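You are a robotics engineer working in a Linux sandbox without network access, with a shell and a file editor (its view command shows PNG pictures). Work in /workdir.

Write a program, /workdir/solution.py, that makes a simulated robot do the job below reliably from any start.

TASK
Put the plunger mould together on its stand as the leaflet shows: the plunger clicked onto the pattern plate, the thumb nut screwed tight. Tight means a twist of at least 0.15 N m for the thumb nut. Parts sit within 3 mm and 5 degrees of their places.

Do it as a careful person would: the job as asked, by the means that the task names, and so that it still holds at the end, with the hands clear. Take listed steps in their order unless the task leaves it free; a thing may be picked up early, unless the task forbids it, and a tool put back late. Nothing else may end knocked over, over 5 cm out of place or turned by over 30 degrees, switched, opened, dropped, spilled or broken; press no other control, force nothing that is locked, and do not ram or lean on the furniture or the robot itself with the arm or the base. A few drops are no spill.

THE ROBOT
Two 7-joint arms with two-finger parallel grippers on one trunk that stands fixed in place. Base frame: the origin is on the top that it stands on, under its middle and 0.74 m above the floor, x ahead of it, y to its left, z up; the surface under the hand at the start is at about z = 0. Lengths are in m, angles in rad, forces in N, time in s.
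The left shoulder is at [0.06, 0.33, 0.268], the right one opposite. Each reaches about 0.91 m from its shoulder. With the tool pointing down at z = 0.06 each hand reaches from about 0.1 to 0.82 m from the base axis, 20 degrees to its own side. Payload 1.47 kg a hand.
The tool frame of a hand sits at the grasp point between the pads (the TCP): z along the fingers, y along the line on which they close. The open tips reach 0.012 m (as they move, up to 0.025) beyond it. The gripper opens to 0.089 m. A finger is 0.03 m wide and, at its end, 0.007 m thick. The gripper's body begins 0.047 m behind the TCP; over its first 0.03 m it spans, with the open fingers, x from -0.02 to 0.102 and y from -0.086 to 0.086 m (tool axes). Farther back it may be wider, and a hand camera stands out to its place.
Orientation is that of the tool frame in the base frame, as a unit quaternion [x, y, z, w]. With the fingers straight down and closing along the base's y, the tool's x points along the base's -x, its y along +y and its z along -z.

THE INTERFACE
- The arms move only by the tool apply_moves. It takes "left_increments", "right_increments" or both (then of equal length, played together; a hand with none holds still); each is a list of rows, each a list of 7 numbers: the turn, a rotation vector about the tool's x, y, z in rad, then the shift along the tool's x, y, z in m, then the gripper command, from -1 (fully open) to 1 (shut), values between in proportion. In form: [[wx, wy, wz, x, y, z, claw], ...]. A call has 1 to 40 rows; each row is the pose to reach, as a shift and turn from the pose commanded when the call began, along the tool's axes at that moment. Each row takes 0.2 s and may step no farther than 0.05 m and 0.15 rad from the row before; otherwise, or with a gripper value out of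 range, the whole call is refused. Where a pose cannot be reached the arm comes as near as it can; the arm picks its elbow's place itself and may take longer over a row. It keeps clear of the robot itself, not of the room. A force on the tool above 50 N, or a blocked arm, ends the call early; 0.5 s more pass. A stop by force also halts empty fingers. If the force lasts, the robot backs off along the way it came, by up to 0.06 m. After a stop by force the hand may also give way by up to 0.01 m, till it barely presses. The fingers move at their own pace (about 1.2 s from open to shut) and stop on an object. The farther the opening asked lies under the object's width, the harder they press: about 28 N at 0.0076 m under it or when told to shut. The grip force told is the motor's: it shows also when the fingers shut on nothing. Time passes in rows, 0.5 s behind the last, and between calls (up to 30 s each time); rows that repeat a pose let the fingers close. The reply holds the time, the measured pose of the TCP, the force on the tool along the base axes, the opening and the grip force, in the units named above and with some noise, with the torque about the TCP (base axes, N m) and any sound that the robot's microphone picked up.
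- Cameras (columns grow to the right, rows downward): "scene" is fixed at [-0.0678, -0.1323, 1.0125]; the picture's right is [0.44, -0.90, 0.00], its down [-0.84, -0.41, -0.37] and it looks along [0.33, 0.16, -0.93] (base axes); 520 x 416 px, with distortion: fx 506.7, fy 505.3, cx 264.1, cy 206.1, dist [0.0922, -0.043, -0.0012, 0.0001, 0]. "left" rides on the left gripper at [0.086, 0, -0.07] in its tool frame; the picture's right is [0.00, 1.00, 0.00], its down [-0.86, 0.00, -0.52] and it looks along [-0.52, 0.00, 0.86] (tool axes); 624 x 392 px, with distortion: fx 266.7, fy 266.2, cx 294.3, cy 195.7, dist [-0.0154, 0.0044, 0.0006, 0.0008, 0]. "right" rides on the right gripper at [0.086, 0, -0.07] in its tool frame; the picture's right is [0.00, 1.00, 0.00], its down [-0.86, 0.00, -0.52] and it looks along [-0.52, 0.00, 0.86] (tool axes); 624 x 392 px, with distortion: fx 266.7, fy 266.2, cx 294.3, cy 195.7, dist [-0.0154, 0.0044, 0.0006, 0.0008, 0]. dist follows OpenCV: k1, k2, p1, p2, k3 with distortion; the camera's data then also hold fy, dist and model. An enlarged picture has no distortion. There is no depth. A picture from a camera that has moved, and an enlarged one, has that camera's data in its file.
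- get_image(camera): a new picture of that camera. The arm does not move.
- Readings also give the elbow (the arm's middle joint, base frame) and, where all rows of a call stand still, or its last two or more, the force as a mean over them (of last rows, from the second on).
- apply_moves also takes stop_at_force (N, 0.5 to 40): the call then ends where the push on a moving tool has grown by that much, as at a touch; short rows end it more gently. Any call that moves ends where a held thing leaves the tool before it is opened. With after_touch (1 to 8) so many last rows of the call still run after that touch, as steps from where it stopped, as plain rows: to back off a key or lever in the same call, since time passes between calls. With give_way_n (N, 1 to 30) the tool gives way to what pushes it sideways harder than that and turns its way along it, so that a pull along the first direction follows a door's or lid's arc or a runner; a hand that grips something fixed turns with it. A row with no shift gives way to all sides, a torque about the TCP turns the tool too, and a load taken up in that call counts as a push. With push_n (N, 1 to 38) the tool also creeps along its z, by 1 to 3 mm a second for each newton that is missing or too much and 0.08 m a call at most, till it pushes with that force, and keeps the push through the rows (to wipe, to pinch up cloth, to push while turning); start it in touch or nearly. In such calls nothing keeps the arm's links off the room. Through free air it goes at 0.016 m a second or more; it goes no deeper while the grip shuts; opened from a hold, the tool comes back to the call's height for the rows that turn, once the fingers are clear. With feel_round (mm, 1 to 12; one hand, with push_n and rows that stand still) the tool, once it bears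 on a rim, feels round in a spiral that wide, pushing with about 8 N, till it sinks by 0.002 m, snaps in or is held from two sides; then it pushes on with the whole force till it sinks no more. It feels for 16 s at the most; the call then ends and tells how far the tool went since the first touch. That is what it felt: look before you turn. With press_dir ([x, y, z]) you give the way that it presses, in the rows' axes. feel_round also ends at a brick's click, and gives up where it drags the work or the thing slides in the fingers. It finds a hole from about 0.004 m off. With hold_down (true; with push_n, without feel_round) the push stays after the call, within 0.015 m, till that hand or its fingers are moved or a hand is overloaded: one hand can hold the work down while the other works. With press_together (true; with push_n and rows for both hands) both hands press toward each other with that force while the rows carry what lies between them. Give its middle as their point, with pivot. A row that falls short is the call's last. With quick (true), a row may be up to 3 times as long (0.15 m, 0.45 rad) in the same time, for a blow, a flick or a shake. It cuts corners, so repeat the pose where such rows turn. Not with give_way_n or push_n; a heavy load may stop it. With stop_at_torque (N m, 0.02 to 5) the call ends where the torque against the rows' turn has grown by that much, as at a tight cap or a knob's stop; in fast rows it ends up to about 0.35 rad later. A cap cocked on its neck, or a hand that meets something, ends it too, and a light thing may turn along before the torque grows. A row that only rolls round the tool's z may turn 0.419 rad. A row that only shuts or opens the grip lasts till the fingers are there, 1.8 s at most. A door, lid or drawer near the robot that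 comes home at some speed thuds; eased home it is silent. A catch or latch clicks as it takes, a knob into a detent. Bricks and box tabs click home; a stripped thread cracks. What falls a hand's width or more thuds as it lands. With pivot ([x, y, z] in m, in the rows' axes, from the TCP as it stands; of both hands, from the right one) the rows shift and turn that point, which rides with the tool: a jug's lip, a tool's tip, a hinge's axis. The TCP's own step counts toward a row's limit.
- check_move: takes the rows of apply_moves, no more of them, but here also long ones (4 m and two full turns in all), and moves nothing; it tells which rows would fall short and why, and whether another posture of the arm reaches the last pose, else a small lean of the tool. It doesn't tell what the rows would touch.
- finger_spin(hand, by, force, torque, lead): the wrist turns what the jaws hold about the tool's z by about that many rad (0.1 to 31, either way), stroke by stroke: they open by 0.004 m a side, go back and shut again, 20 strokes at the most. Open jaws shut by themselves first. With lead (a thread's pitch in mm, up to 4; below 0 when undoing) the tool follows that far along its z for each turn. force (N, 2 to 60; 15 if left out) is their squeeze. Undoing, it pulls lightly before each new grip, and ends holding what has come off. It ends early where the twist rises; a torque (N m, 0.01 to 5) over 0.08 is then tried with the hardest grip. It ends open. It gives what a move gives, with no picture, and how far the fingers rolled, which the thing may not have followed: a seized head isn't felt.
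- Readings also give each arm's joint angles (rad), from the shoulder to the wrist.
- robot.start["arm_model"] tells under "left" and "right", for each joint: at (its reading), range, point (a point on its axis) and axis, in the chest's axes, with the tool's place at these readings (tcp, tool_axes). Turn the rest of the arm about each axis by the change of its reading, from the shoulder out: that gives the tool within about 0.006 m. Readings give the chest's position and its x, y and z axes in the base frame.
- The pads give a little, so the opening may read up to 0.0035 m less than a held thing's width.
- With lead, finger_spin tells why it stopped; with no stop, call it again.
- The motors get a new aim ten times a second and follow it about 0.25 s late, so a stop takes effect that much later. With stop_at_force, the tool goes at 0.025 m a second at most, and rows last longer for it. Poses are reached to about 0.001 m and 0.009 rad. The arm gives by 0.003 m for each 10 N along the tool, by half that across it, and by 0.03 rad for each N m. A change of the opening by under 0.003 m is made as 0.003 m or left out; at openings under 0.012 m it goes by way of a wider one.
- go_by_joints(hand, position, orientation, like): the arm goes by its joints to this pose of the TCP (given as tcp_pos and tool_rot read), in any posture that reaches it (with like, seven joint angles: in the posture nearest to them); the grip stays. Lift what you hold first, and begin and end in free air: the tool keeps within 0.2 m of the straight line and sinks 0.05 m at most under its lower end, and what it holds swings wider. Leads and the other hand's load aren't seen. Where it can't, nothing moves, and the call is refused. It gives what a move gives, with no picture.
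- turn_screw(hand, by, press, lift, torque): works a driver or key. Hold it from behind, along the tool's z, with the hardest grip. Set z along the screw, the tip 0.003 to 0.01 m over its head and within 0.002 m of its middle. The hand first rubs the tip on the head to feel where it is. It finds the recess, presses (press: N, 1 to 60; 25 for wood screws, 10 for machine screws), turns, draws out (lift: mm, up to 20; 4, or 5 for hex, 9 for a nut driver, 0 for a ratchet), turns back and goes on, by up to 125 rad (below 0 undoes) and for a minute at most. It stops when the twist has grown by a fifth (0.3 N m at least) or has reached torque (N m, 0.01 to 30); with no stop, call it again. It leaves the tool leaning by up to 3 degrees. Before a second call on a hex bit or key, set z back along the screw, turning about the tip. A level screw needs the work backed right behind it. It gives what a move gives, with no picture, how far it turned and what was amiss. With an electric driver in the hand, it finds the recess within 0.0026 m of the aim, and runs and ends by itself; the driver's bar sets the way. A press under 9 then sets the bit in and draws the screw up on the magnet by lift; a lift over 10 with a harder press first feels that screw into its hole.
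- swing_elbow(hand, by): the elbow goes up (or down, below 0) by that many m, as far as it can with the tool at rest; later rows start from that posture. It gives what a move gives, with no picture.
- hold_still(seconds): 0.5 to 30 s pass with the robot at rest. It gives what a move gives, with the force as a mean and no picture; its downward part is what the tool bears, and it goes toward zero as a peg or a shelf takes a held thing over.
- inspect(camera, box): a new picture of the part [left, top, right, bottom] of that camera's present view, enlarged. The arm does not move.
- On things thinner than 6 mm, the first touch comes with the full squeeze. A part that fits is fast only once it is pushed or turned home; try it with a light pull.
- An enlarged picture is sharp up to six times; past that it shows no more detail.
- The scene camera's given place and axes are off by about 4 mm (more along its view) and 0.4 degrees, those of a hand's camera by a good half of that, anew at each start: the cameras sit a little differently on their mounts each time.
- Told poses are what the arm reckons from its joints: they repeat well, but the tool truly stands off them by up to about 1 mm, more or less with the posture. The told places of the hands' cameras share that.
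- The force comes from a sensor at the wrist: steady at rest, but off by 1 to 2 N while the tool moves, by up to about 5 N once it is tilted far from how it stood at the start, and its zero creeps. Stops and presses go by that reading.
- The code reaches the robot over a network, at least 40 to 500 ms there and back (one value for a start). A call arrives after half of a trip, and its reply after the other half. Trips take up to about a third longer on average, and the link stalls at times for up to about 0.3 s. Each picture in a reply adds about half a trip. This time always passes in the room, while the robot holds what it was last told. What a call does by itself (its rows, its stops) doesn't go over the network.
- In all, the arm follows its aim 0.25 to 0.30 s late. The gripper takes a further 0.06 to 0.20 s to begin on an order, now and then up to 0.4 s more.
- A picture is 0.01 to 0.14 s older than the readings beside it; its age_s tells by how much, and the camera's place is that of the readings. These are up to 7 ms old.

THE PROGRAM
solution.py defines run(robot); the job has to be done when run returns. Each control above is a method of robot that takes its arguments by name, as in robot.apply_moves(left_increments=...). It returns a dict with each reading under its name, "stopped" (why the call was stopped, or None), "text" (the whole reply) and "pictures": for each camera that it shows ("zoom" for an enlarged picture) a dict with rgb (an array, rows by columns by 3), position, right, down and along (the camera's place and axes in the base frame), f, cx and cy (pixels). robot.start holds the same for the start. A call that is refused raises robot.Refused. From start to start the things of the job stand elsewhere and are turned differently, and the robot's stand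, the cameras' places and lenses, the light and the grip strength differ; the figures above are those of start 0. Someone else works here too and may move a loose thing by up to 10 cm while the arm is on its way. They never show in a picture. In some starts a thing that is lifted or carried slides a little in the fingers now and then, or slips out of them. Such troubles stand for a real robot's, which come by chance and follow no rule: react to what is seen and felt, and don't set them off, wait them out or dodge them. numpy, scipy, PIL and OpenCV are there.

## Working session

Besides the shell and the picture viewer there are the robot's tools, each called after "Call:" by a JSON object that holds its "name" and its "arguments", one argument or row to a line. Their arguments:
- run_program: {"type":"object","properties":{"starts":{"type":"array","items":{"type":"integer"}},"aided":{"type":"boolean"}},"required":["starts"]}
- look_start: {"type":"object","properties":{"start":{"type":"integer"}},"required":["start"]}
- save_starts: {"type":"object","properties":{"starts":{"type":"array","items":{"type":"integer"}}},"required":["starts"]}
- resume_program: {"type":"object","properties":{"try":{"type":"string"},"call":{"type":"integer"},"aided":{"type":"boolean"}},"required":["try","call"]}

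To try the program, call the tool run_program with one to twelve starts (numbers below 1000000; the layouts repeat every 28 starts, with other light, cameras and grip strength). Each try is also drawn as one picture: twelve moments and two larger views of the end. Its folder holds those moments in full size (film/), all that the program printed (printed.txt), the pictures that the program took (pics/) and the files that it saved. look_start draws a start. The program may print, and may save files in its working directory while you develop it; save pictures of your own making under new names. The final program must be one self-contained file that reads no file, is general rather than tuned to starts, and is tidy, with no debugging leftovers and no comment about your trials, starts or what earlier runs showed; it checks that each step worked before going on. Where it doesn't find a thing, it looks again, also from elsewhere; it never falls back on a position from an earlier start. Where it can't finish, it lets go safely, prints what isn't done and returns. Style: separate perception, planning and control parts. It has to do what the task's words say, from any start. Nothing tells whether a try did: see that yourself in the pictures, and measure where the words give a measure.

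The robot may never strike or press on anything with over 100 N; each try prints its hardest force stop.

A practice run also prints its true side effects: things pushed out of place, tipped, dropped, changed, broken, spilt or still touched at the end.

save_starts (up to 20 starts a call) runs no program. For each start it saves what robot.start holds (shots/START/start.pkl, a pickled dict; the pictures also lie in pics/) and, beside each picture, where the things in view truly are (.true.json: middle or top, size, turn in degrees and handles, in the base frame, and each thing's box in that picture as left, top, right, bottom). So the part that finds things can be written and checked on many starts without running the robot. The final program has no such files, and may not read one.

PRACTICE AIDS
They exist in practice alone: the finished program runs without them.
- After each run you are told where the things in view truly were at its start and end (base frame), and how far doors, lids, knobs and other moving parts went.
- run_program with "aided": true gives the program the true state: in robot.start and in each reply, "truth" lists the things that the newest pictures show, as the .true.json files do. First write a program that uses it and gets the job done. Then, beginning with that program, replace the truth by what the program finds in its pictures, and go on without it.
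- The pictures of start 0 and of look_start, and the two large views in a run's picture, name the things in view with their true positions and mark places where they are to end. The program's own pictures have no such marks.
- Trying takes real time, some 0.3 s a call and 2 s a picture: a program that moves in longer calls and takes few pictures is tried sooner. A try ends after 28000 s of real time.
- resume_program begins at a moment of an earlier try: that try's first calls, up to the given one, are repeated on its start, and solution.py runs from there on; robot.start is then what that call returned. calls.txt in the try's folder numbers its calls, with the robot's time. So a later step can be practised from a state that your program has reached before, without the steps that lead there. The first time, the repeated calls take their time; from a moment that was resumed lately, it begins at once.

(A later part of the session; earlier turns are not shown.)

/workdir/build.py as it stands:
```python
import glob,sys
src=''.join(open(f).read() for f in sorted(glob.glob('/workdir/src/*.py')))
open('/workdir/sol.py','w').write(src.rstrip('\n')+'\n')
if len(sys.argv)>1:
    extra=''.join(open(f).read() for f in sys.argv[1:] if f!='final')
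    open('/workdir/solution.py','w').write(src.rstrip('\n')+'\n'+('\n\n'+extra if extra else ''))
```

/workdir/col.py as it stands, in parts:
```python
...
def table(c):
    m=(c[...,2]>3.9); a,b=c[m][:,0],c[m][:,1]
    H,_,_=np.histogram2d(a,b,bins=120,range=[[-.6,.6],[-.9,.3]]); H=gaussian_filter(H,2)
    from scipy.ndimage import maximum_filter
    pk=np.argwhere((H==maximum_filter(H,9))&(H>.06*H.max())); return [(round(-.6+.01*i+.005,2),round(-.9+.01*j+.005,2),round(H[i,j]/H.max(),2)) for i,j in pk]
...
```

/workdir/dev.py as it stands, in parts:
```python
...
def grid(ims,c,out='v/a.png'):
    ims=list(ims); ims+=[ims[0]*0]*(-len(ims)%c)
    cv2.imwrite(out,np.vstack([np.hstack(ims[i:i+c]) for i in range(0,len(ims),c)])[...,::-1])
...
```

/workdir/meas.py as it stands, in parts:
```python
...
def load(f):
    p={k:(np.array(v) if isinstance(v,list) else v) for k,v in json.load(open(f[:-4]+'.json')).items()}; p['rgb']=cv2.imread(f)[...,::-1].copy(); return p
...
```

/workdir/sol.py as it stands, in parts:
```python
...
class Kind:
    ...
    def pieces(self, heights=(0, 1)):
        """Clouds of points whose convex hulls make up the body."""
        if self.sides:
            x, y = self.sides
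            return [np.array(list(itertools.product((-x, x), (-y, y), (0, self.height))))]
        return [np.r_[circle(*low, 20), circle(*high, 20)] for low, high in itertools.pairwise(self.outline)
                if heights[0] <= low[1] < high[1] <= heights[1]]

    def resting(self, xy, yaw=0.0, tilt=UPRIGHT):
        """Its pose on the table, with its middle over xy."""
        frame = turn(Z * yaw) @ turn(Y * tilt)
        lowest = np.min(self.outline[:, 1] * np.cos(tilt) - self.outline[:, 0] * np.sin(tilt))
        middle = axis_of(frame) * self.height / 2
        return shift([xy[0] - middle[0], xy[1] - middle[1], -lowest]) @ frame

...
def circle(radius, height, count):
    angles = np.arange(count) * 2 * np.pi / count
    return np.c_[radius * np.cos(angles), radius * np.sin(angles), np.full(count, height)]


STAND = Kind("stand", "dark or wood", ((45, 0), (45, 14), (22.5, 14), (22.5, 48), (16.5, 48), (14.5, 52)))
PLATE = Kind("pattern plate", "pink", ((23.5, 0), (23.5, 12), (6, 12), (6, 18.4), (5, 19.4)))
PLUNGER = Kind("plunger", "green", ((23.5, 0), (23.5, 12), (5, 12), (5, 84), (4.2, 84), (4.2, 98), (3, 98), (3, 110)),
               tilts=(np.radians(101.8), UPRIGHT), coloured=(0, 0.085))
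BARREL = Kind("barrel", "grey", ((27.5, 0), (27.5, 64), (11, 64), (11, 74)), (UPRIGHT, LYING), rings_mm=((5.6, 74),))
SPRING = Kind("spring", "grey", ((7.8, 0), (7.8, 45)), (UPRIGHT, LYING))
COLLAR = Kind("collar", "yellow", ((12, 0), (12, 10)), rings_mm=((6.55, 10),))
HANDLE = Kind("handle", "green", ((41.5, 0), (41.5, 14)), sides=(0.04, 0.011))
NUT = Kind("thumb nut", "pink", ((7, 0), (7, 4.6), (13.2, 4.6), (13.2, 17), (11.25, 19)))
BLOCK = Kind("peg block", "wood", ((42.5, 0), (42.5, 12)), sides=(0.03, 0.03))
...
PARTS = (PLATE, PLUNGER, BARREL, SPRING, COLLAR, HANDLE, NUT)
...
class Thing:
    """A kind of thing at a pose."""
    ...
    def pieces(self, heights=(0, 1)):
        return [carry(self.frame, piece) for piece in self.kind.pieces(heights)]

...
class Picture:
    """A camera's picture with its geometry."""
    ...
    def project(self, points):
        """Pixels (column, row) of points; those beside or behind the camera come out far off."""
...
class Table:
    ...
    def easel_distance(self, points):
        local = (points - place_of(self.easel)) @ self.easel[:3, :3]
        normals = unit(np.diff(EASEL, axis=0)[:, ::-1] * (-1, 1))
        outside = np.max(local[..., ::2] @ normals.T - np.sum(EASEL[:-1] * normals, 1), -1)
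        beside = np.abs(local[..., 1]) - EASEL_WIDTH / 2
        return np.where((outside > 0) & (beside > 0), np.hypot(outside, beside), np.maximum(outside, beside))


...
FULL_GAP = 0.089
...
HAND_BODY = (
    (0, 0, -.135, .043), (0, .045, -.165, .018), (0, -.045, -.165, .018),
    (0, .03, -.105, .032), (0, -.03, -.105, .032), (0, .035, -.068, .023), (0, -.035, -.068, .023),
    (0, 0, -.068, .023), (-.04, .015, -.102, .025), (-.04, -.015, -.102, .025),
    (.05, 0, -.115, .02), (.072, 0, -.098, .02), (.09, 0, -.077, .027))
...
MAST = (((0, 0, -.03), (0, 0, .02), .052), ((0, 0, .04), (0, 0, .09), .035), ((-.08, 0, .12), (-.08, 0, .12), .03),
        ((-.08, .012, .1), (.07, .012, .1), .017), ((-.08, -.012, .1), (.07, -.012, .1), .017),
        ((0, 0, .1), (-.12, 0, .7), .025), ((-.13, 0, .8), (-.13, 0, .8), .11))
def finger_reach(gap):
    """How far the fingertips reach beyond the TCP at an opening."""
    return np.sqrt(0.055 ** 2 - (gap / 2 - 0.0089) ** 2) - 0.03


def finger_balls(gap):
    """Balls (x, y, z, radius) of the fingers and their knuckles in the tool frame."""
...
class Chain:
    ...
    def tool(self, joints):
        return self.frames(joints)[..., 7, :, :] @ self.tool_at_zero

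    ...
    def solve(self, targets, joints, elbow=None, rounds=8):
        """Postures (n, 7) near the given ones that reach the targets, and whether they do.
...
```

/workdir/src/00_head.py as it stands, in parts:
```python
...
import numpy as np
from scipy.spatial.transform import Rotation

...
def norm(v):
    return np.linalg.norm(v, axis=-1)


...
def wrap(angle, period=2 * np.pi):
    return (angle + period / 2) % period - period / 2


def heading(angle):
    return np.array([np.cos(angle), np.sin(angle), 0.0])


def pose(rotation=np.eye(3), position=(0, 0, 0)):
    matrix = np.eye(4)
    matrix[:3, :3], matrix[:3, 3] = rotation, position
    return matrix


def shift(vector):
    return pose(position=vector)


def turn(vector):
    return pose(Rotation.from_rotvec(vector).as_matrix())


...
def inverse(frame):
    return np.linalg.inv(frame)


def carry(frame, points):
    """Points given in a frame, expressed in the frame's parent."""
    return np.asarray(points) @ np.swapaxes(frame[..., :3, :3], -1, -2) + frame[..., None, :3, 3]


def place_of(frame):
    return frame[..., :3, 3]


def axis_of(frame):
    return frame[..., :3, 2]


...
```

```bash
cd /workdir; cat > src/35_plan.py <<'E'

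def balls_along(capsules, spacing):
    return np.array([(*point, radius) for a, b, radius in capsules
                     for point in np.linspace(a, b, 1 + int(np.ceil(norm(np.subtract(a, b)) / (spacing * radius))))])


def balls_of(thing):
    """Balls (x, y, z, radius) that fill a thing."""
    kind = thing.kind
    if kind.sides:
        size = min(kind.sides[1], 0.013)
        balls = [(x, y, kind.height / 2, 1.15 * size) for x in np.linspace(size - kind.sides[0], kind.sides[0] - size, 5)
                 for y in np.unique(np.linspace(size - kind.sides[1], kind.sides[1] - size, 3))]
    else:
        balls = []
        for (radius, low), (_, high) in itertools.pairwise(kind.outline):
            size = min(radius, max((high - low) / 2, 0.007))
            if high - low > 0.003:
                heights = np.linspace(low, high, 2 * int(np.ceil((high - low) / size / 1.5)) + 1)[1::2]
                count = 1 if size > 0.9 * radius else int(np.ceil(4 * (radius - size) / size)) + 3
                balls += [(*point, size) for height in heights for point in circle(radius - size, height, count)]
    balls = np.array(balls)
    return np.c_[carry(thing.frame, balls[:, :3]), balls[:, 3]]


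def posts_of(thing):
    """Upright cylinders (x, y, radius, top) on the table that cover a thing."""
    if thing.kind.sides or 0.3 < thing.tilt < np.pi - 0.3:
        top = 0.03 if thing.kind is BLOCK else 0
        return [(x, y, radius, max(z + radius, top)) for x, y, z, radius in balls_of(thing)]
    return [(*piece.mean(0)[:2], norm(piece[:, :2] - piece.mean(0)[:2]).max(), piece[:, 2].max()) for piece in thing.pieces()]


def gaps_between(centres, radii, balls):
    """The least gap of each stack of balls (n, k, 3) to the other balls."""
    square = np.sum(centres ** 2, -1)[..., None] + np.sum(balls[:, :3] ** 2, -1) - 2 * centres @ balls[:, :3].T
    return (np.sqrt(np.maximum(square, 0)) - radii[:, None] - balls[:, 3]).min((1, 2))


class Room:
    """Tells how clear postures of one arm are, with its opening and load, of all that it must not touch."""

    def __init__(self, chain, table, things, gap=FULL_GAP, load=None, other_arm=np.zeros((0, 4))):
        self.chain, self.table = chain, table
        self.posts = np.array([post for thing in things for post in posts_of(thing)] + [(0, 0, 0, 0)])
        self.tool_balls = np.vstack([HAND_BODY, finger_balls(gap)] + ([] if load is None else [balls_of(load)]))
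        self.robot = np.vstack([balls_along(MAST, 0.9) + (0, 0, 0, 0.012), other_arm + (0, 0, 0, 0.025),
                                [(*(chain.foot * (1, side, 1)), 0.07) for side in (1, -1)]])
        links = np.r_[chain.ball_links, np.full(len(self.tool_balls), 7)]
        self.moving = links >= 2
        self.bulky = np.arange(len(links)) < len(chain.ball_links) + len(HAND_BODY)
        self.pairs = np.nonzero((links[None] - links[:, None] >= 3) & (links[None] >= 5))

    def gaps(self, joints):
        """For postures (n, 7): the gaps to spare toward the things, toward the table top, and toward all else."""
        if len(joints) > 200:
            return np.concatenate([self.gaps(part) for part in np.array_split(joints, len(joints) // 100)], 1)
        centres, radii = self.chain.balls(joints, self.tool_balls)
        a, b = self.pairs
        rest = [(norm(centres[:, a] - centres[:, b]) - radii[a] - radii[b]).min(1) - 0.008]
        centres, radii, bulky = centres[:, self.moving], radii[self.moving], self.bulky[self.moving]
        rest += [gaps_between(centres, radii, self.robot), (self.table.easel_distance(centres) - radii).min(1) - 0.015]
        rest += [(distance + (0.01 if wall else 0.2) - centres @ normal - radii).min(1) for normal, distance, wall in self.table.edges]
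        rest += [(centres[..., 2] - radii)[:, bulky].min(1) - 0.006]
        aside = np.hypot(centres[..., :1] - self.posts[:, 0], centres[..., 1:2] - self.posts[:, 1]) - self.posts[:, 2]
        over = centres[..., 2:] - self.posts[:, 3]
        things = (np.hypot(np.maximum(aside, 0), np.maximum(over, 0)).min(2) - radii - 0.004 * bulky).min(1) - 0.002
        return np.array([things, (centres[..., 2] - radii).min(1), np.min(rest, 0)])

    def travel_gap(self, joints):
        """The gap to spare on the move, when the table and its things get a wider berth."""
        return (self.gaps(joints) - [[0.012], [0.025], [0]]).min(0)

    def clear_between(self, a, b, least):
        centres, _ = self.chain.balls(np.linspace(a, b, 5), self.tool_balls)
        steps = 2 + int(norm(np.diff(centres, axis=0)).max(1).sum() / 0.012)
        postures = np.linspace(a, b, steps + 1)[1:-1]
        return self.travel_gap(postures[steps // 2 % 6::6] if steps > 12 else postures).min() >= least and (
            steps <= 12 or self.travel_gap(postures).min() >= least)


def joint_distance(a, b):
    return norm((a - b) * (1, 1, 0.8, 0.8, 0.6, 0.6, 0.25))


def resting_postures(chain):
    """Postures with the hand high and pointing down, all round the arm's foot."""
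    spots = [shift(chain.foot + reach * heading(bearing) + height * Z) @ turn(Z * bearing) @ turn(Y * np.pi)
             for reach in (0.22, 0.3, 0.4) for bearing in np.radians(np.arange(-120, 121, 20)) for height in (0.22, 0.32, 0.45)]
    _, joints = chain.postures(np.array(spots), (0, -0.1, 0.1))
    return joints[chain.slack(joints) > 0.15]


def find_path(room, start, goal, resting, random):
    """Postures from start to goal with clear straight joint moves between them, or None."""
    chain = room.chain
    ends = np.array([start, goal])
    allowed = np.minimum(room.travel_gap(ends) - 0.002, 0)
    lifted, reached = chain.solve(np.concatenate([shift(Z * rise) @ chain.tool(ends) for rise in (0.04, 0.08, 0.14, 0.2)]),
                                  np.tile(ends, (4, 1)))
    lifted = lifted[reached]
    rolled = [np.c_[lifted[:, :6], np.full(len(lifted), end[6])] for end in ends]
    for count in (0, 40, 150, 400):
        share = random.random((2 * count, 1))
        between = start + share * (goal - start)
        loose = between[:count] + random.normal(size=(count, 7)) * random.uniform(0.1, 0.8, (count, 1))
        high = np.c_[resting[random.integers(len(resting), size=count), :6], between[count:, 6]]
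        nodes = np.vstack([lifted, *rolled, loose, high])
        nodes = np.vstack([ends, nodes[(chain.slack(nodes) > 0.05) & (room.travel_gap(nodes) > 0.01)]])
        lengths = joint_distance(nodes[:, None], nodes[None]) + 0.15
        checked = set()
        while len(checked) < 30 + 2 * count:
            _, before = dijkstra(lengths, indices=1, return_predecessors=True)
            if before[0] < 0:
                break
            route = [0]
            while route[-1] != 1:
                route.append(before[route[-1]])
            for a, b in itertools.pairwise(route):
                if (a, b) not in checked:
                    checked.add((a, b))
                    if not room.clear_between(nodes[a], nodes[b], min(allowed[0] * (a == 0), allowed[1] * (b == 1))):
                        lengths[a, b] = lengths[b, a] = 0
                        break
            else:
                return nodes[route]
    return None


@dataclass(frozen=True)
class Grip:
    """A way to take a part between the pads, which close across its axis."""
    slant: float        # degrees between the fingers and its axis; above 0 the camera is toward its top
    height: float       # the point on its axis that the pads take
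    width: float
    cost: float = 0.0

    def tool_in_part(self, thing, tilt=None):
        """The tool's pose in the part's frame, with the fingers' lower corner just off the table."""
        tilt = min(thing.kind.tilts, key=lambda rest: abs(rest - thing.tilt))
        lean = wrap(np.radians(abs(self.slant)) - tilt)
        room = place_of(thing.kind.resting((0, 0), 0, tilt))[2] + self.height * np.cos(tilt) - 0.002
        across = np.clip(0.5 * room / max(abs(np.sin(lean)), 1e-6), 0.0045, 0.015)
        inset = min((room - across * abs(np.sin(lean))) / max(np.cos(lean), 0.1), 0.014)
        flip = 1 if self.slant > 0 else -1
        pads = shift([flip * np.sign(lean) * (0.015 - across), 0, inset - finger_reach(self.width)])
        return shift(Z * self.height) @ turn(Y * (np.pi - np.radians(abs(self.slant)))) @ turn(Z * np.pi * (flip < 0)) @ pads


def grips(height, width, *slants):
    """Grips at the slants to either side, dearer in the order given."""
    return tuple(Grip(side * slant, height, width, 0.8 * rank) for rank, slant in enumerate(slants) for side in ((1, -1) if slant else (1,)))


# The grips that put a part on the mould, and further ones that only move it or stand it up.
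FITTING_GRIPS = {
    PLATE: grips(0.008, 0.047, 0, 12, 22), PLUNGER: grips(0.06, 0.010, 0), BARREL: (Grip(30, 0.056, 0.055), Grip(-30, 0.056, 0.055, 1.5)),
    SPRING: grips(0.036, 0.0156, 0, 15, 30), COLLAR: grips(0.007, 0.024, 0, 12, 22), HANDLE: grips(0.009, 0.022, 0),
    NUT: grips(0.014, 0.0265, 0)}
MOVING_GRIPS = {
    STAND: grips(0.04, 0.045, 0, 20), PLATE: grips(0.008, 0.047, 35), PLUNGER: grips(0.05, 0.010, 47, 65, 80, 30),
    BARREL: grips(0.056, 0.055, 0) + grips(0.045, 0.055, 45, 65), SPRING: grips(0.03, 0.0156, 45, 65),
    COLLAR: grips(0.007, 0.024, 35), HANDLE: grips(0.009, 0.022, 15, 30), NUT: grips(0.012, 0.0265, 15, 30)}
FINGER_ROOM = 0.016
# Where, in the tool frame, a thing is looked at: by the empty hand, and past a load.
SIGHT, SIGHT_PAST_LOAD = np.array([0.005, 0, 0.085]), np.array([0.04, 0, 0.115])


@dataclass(frozen=True, eq=False)
class Site:
    """A line of tool poses, the first to look from and the last to act at, and the postures along it."""
    hand: str
    poses: np.ndarray
    postures: np.ndarray
    cost: float


def best_sites(hand, lines, travel_room, work_room, now, costs=0.0, roll=0.0):
    """The lines of poses (n, k, 4, 4) that an arm can follow, the easiest first.

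    The wrist keeps room to roll that much further, as a screw is tightened.
    """
    chain = work_room.chain
    index, joints = chain.postures(lines[:, 0])
    rolled = np.r_[np.zeros(6), roll]
    keep = np.minimum(chain.slack(joints), chain.slack(joints + rolled)) > 0.15
    if keep.any():
        keep[keep] = travel_room.travel_gap(joints[keep]) > 0
    index, trail = index[keep], joints[keep][:, None]
    cost = np.broadcast_to(costs, len(lines))[index] + 0.15 * joint_distance(trail[:, 0], now)
    worst = np.full((3, len(index)), 1.0)
    for leg, share in itertools.product(range(lines.shape[1] - 1), (1 / 3, 2 / 3, 1)):
        if not len(index):
            return []
        targets = lines[index, leg + 1].copy()
        targets[:, :3, 3] += (1 - share) * (place_of(lines[index, leg]) - place_of(targets))
        joints, reached = chain.solve(targets, trail[:, -1], rounds=5)
        things, top, rest = work_room.gaps(joints)
        slack = np.minimum(chain.slack(joints), chain.slack(joints + rolled))
        stride = joint_distance(joints, trail[:, -1])
        keep = reached & (things > 0) & (top > -0.002) & (rest > 0) & (slack > 0.15) & (stride < 0.45)
        worst = np.minimum(worst, [things / 0.012, rest / 0.05, slack / 0.6])[:, keep]
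        index, trail, cost = index[keep], np.concatenate([trail, joints[:, None]], 1)[keep], (cost + 2 * stride ** 2)[keep]
    for share in np.linspace(0, 1, 5)[1:] if roll and len(index) else ():
        things, _, rest = work_room.gaps(trail[:, -1] + share * rolled)
        worst[:2] = np.minimum(worst[:2], [things / 0.012, rest / 0.05])
    cost = cost + 3 * ((1 - worst) ** 2).sum(0) + 0.15 * np.abs(trail[:, -1, 4]) + 0.3 * (np.abs(trail[:, -1, 5]) < 0.25)
    return [Site(hand, lines[index[i]], trail[i], cost[i]) for i in np.argsort(cost) if worst[:, i].min() > 0]


def looking_at(tool, point, sight):
    """The tool's pose, shifted so that the point lies at sight in its frame."""
    return pose(tool[:3, :3], point - tool[:3, :3] @ sight)

E
sed -i 's/^from scipy.spatial.transform import Rotation/from scipy.sparse.csgraph import dijkstra\nfrom scipy.spatial.transform import Rotation/' src/00_head.py; python build.py; python - <<'E'
from dev import *
for k in PARTS+(STAND,):
    print(k.name,len(balls_of(Thing(k,np.eye(4)))))
    for tilt in k.tilts:
        t=Thing(k,k.resting((0,0),0,tilt))
        for g in FITTING_GRIPS.get(k,())+MOVING_GRIPS[k]:
            if abs(np.radians(abs(g.slant))-tilt)>1.25: continue
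            T=t.frame@g.tool_in_part(t); e=finger_reach(g.width)
            c=carry(T,[[-.015,0,e],[.015,0,e],[.09,0,-.077]]); up=k.resting((0,0))@g.tool_in_part(t); c2=carry(up,[[-.015,0,e],[.015,0,e],[.09,0,-.077]])
            print('  ',round(np.degrees(tilt)),g.slant,'z',axis_of(T),'corners',c[:,2]*1000//1,'upright',c2[:,2]*1000//1,'pt',carry(inverse(g.tool_in_part(t)),[[0,0,g.height]])[0]*1000//1)
E
```

```text
pattern plate 27
   0 0 z [ 0.  0. -1.] corners [  1.   2. 102.] upright [  1.   2. 102.] pt [ 0.  0. 17.]
   0 12 z [ 0.208  0.    -0.978] corners [ 8.  1. 84.] upright [ 8.  1. 84.] pt [-1.  0. 19.]
   0 -12 z [ 0.208  0.    -0.978] corners [  1.   8. 121.] upright [  1.   8. 121.] pt [ 0.  0. 19.]
   0 22 z [ 0.375  0.    -0.927] corners [ 8. -4. 61.] upright [ 8. -4. 61.] pt [-7.  0. 19.]
   0 -22 z [ 0.375  0.    -0.927] corners [ -4.   8. 128.] upright [ -4.   8. 128.] pt [ 6. -1. 19.]
   0 35 z [ 0.574  0.    -0.819] corners [  8. -10.  29.] upright [  8. -10.  29.] pt [-10.   0.  19.]
   0 -35 z [ 0.574  0.    -0.819] corners [-10.   8. 132.] upright [-10.   8. 132.] pt [ 9.  0. 19.]
plunger 42
   102 47 z [-0.817  0.    -0.576] corners [-10.  15. 135.] upright [58. 36. 50.] pt [ 6.  0. 13.]
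   102 -47 z [-0.817  0.    -0.576] corners [ 15. -10. -12.] upright [ 36.  58. 182.] pt [-7.  0. 13.]
   102 65 z [-0.599  0.    -0.801] corners [ -3.  15. 141.] upright [63. 36. 11.] pt [ 3.  0. 16.]
   102 -65 z [-0.599  0.    -0.801] corners [15. -3. 33.] upright [ 36.  63. 174.] pt [-4.  0. 16.]
   102 80 z [-0.371  0.    -0.928] corners [  2.  13. 135.] upright [ 63.  33. -23.] pt [ 0.  0. 16.]
   102 -80 z [-0.371  0.    -0.928] corners [13.  2. 68.] upright [ 33.  63. 154.] pt [ 0. -1. 16.]
   0 0 z [ 0.  0. -1.] corners [ 45.  46. 147.] upright [ 45.  46. 147.] pt [ 0.  0. 10.]
   0 47 z [ 0.731  0.    -0.682] corners [51. 29. 44.] upright [51. 29. 44.] pt [ 0.  0. 10.]
   0 -47 z [ 0.731  0.    -0.682] corners [ 29.  51. 175.] upright [ 29.  51. 175.] pt [-1. -1. 10.]
   0 65 z [ 0.906  0.    -0.423] corners [57. 30.  5.] upright [57. 30.  5.] pt [ 0.  0. 10.]
   0 -65 z [ 0.906  0.    -0.423] corners [ 30.  57. 168.] upright [ 30.  57. 168.] pt [ 0. -1. 10.]
   0 30 z [ 0.5    0.    -0.866] corners [45. 30. 81.] upright [45. 30. 81.] pt [ 0.  0. 10.]
   0 -30 z [ 0.5    0.    -0.866] corners [ 30.  45. 171.] upright [ 30.  45. 171.] pt [ 0.  0. 10.]
barrel 8
   0 30 z [ 0.5    0.    -0.866] corners [51. 36. 84.] upright [51. 36. 84.] pt [0. 0. 7.]
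   0 -30 z [ 0.5    0.    -0.866] corners [ 36.  51. 174.] upright [ 36.  51. 174.] pt [ 0. -1.  7.]
   0 0 z [ 0.  0. -1.] corners [ 41.  42. 140.] upright [ 41.  42. 140.] pt [0. 0. 7.]
   0 45 z [ 0.707  0.    -0.707] corners [45. 24. 41.] upright [45. 24. 41.] pt [-1.  0.  7.]
   0 -45 z [ 0.707  0.    -0.707] corners [ 24.  45. 168.] upright [ 24.  45. 168.] pt [0. 0. 7.]
   0 65 z [ 0.906  0.    -0.423] corners [52. 25. -1.] upright [52. 25. -1.] pt [-1.  0.  7.]
   0 -65 z [ 0.906  0.    -0.423] corners [ 25.  52. 162.] upright [ 25.  52. 162.] pt [0. 0. 7.]
   90 30 z [-0.866  0.    -0.5  ] corners [  7.  33. 147.] upright [51. 36. 84.] pt [0. 0. 7.]
   90 -30 z [-0.866  0.    -0.5  ] corners [33.  7. -9.] upright [ 36.  51. 174.] pt [-1. -1.  7.]
   90 45 z [-0.707  0.    -0.707] corners [  6.  28. 151.] upright [45. 24. 41.] pt [-1.  0.  7.]
   90 -45 z [-0.707  0.    -0.707] corners [28.  6. 23.] upright [ 24.  45. 168.] pt [0. 0. 7.]
   90 65 z [-0.423  0.    -0.906] corners [  8.  21. 142.] upright [52. 25. -1.] pt [-1.  0.  7.]
   90 -65 z [-0.423  0.    -0.906] corners [21.  8. 66.] upright [ 25.  52. 162.] pt [0. 0. 7.]
spring 4
   0 0 z [ 0.  0. -1.] corners [ 21.  22. 123.] upright [ 21.  22. 123.] pt [ 0.  0. 10.]
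   0 15 z [ 0.259  0.    -0.966] corners [26. 18. 97.] upright [26. 18. 97.] pt [ 0.  0. 10.]
   0 -15 z [ 0.259  0.    -0.966] corners [ 18.  26. 144.] upright [ 18.  26. 144.] pt [ 0.  0. 10.]
   0 30 z [ 0.5    0.    -0.866] corners [31. 16. 67.] upright [31. 16. 67.] pt [ 0.  0. 10.]
   0 -30 z [ 0.5    0.    -0.866] corners [ 16.  31. 157.] upright [ 16.  31. 157.] pt [-1.  0. 10.]
   0 45 z [ 0.707  0.    -0.707] corners [30.  9. 28.] upright [30.  9. 28.] pt [ 0.  0. 10.]
   0 -45 z [ 0.707  0.    -0.707] corners [  9.  30. 155.] upright [  9.  30. 155.] pt [ 0. -1. 10.]
   0 65 z [ 0.906  0.    -0.423] corners [ 37.  10. -15.] upright [ 37.  10. -15.] pt [-1.  0. 10.]
   0 -65 z [ 0.906  0.    -0.423] corners [ 10.  37. 148.] upright [ 10.  37. 148.] pt [ 0.  0. 10.]
   90 30 z [-0.866  0.    -0.5  ] corners [-17.   9. 125.] upright [45. 30. 81.] pt [10.  0. 21.]
   90 -30 z [-0.866  0.    -0.5  ] corners [  9. -17. -31.] upright [ 30.  45. 171.] pt [-11.   0.  21.]
   90 45 z [-0.707  0.    -0.707] corners [-13.   8. 133.] upright [45. 24. 43.] pt [10.  0. 21.]
   90 -45 z [-0.707  0.    -0.707] corners [  8. -13.   6.] upright [ 24.  45. 170.] pt [-11.   0.  21.]
   90 65 z [-0.423  0.    -0.906] corners [ -5.   7. 131.] upright [49. 22. -3.] pt [ 8.  0. 21.]
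   90 -65 z [-0.423  0.    -0.906] corners [ 7. -5. 55.] upright [ 22.  49. 160.] pt [-9.  0. 21.]
collar 6
   0 0 z [ 0.  0. -1.] corners [  1.   2. 103.] upright [  1.   2. 103.] pt [ 0.  0. 19.]
   0 12 z [ 0.208  0.    -0.978] corners [ 7.  0. 84.] upright [ 7.  0. 84.] pt [-3.  0. 22.]
   0 -12 z [ 0.208  0.    -0.978] corners [  0.   7. 122.] upright [  0.   7. 122.] pt [ 2.  0. 22.]
   0 22 z [ 0.375  0.    -0.927] corners [ 6. -5. 62.] upright [ 6. -5. 62.] pt [-9.  0. 22.]
   0 -22 z [ 0.375  0.    -0.927] corners [ -5.   6. 129.] upright [ -5.   6. 129.] pt [ 8. -1. 22.]
   0 35 z [ 0.574  0.    -0.819] corners [  7. -11.  30.] upright [  7. -11.  30.] pt [-11.   0.  21.]
   0 -35 z [ 0.574  0.    -0.819] corners [-11.   7. 133.] upright [-11.   7. 133.] pt [10.  0. 21.]
handle 5
   0 0 z [ 0.  0. -1.] corners [  1.   2. 103.] upright [  1.   2. 103.] pt [-1. -1. 17.]
   0 15 z [ 0.259  0.    -0.966] corners [ 9.  1. 80.] upright [ 9.  1. 80.] pt [-2.  0. 21.]
   0 -15 z [ 0.259  0.    -0.966] corners [  1.   9. 126.] upright [  1.   9. 126.] pt [ 1.  0. 21.]
   0 30 z [ 0.5    0.    -0.866] corners [ 9. -6. 44.] upright [ 9. -6. 44.] pt [-8.  0. 20.]
   0 -30 z [ 0.5    0.    -0.866] corners [ -6.   9. 134.] upright [ -6.   9. 134.] pt [ 7. -1. 20.]
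thumb nut 15
   0 0 z [ 0.  0. -1.] corners [  1.   2. 103.] upright [  1.   2. 103.] pt [-1.  0. 12.]
   0 15 z [ 0.259  0.    -0.966] corners [ 9.  1. 80.] upright [ 9.  1. 80.] pt [ 0.  0. 18.]
   0 -15 z [ 0.259  0.    -0.966] corners [  1.   9. 127.] upright [  1.   9. 127.] pt [ 0.  0. 18.]
   0 30 z [ 0.5    0.    -0.866] corners [12. -3. 47.] upright [12. -3. 47.] pt [-5.  0. 19.]
   0 -30 z [ 0.5    0.    -0.866] corners [ -3.  12. 137.] upright [ -3.  12. 137.] pt [ 4. -1. 19.]
stand 69
   0 0 z [ 0.  0. -1.] corners [ 26.  26. 126.] upright [ 26.  26. 126.] pt [0. 0. 9.]
   0 20 z [ 0.342  0.    -0.94 ] corners [31. 21. 90.] upright [31. 21. 90.] pt [0. 0. 9.]
   0 -20 z [ 0.342  0.    -0.94 ] corners [ 21.  31. 151.] upright [ 21.  31. 151.] pt [ 0. -1.  9.]
```

```bash
cd /workdir; sed -i 's/pads = shift(\[flip \* np.sign(lean)/pads = shift([-flip * np.sign(lean)/' src/35_plan.py; python build.py; python - <<'E'
from dev import *
ims=[]
for s,hh in ((0,'left'),(0,'right'),(7,'left'),(20,'right')):
    st,out=pickle.load(open(f'sv/{s}.pkl','rb'))
    ps=[(Picture(r['pictures'][h]),m) for h,r,m in out if h==hh]
    im=np.max([p.rgb for p,m in ps],0); p,m=ps[0]; T=pose(Rotation.from_quat(m[hh+'_tool_rot']).as_matrix(),m[hh+'_tcp_pos']); g=m[hh+'_finger_gap']
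    print(g,p.focal,p.centre,p.distortion,carry(inverse(T),[p.position]))
    k=3; o=np.array([0,225]); im=cv2.resize(im[225:],None,fx=k,fy=k,interpolation=cv2.INTER_CUBIC); im=(255*(im/255)**.5).astype('uint8')
    for sg in (1,-1):
        for x,y,z in itertools.product((-.015,.015),(0,.007),(.012,-.02)):
            u=(p.project(carry(T,[[x,sg*(g/2+y),z]]))[0]-o+.5)*k; cv2.circle(im,u.astype(int),3,(255,0,0),-1)
    ims.append(im[:,200:1700])
grid(ims[:3],1)
E
```

```text
0.0889 [266.7 266.2] [294.3 195.7] [-0.015  0.004  0.001  0.001  0.   ] [[ 0.086  0.001 -0.07 ]]
0.0889 [266.7 266.2] [294.3 195.7] [-0.015  0.004  0.001  0.001  0.   ] [[ 0.086 -0.    -0.07 ]]
0.0887 [266.7 266.2] [294.3 195.7] [-0.015  0.004  0.001  0.001  0.   ] [[ 0.085  0.001 -0.07 ]]
0.0889 [266.7 266.2] [294.3 195.7] [-0.015  0.004  0.001  0.001  0.   ] [[ 0.086  0.    -0.07 ]]
```

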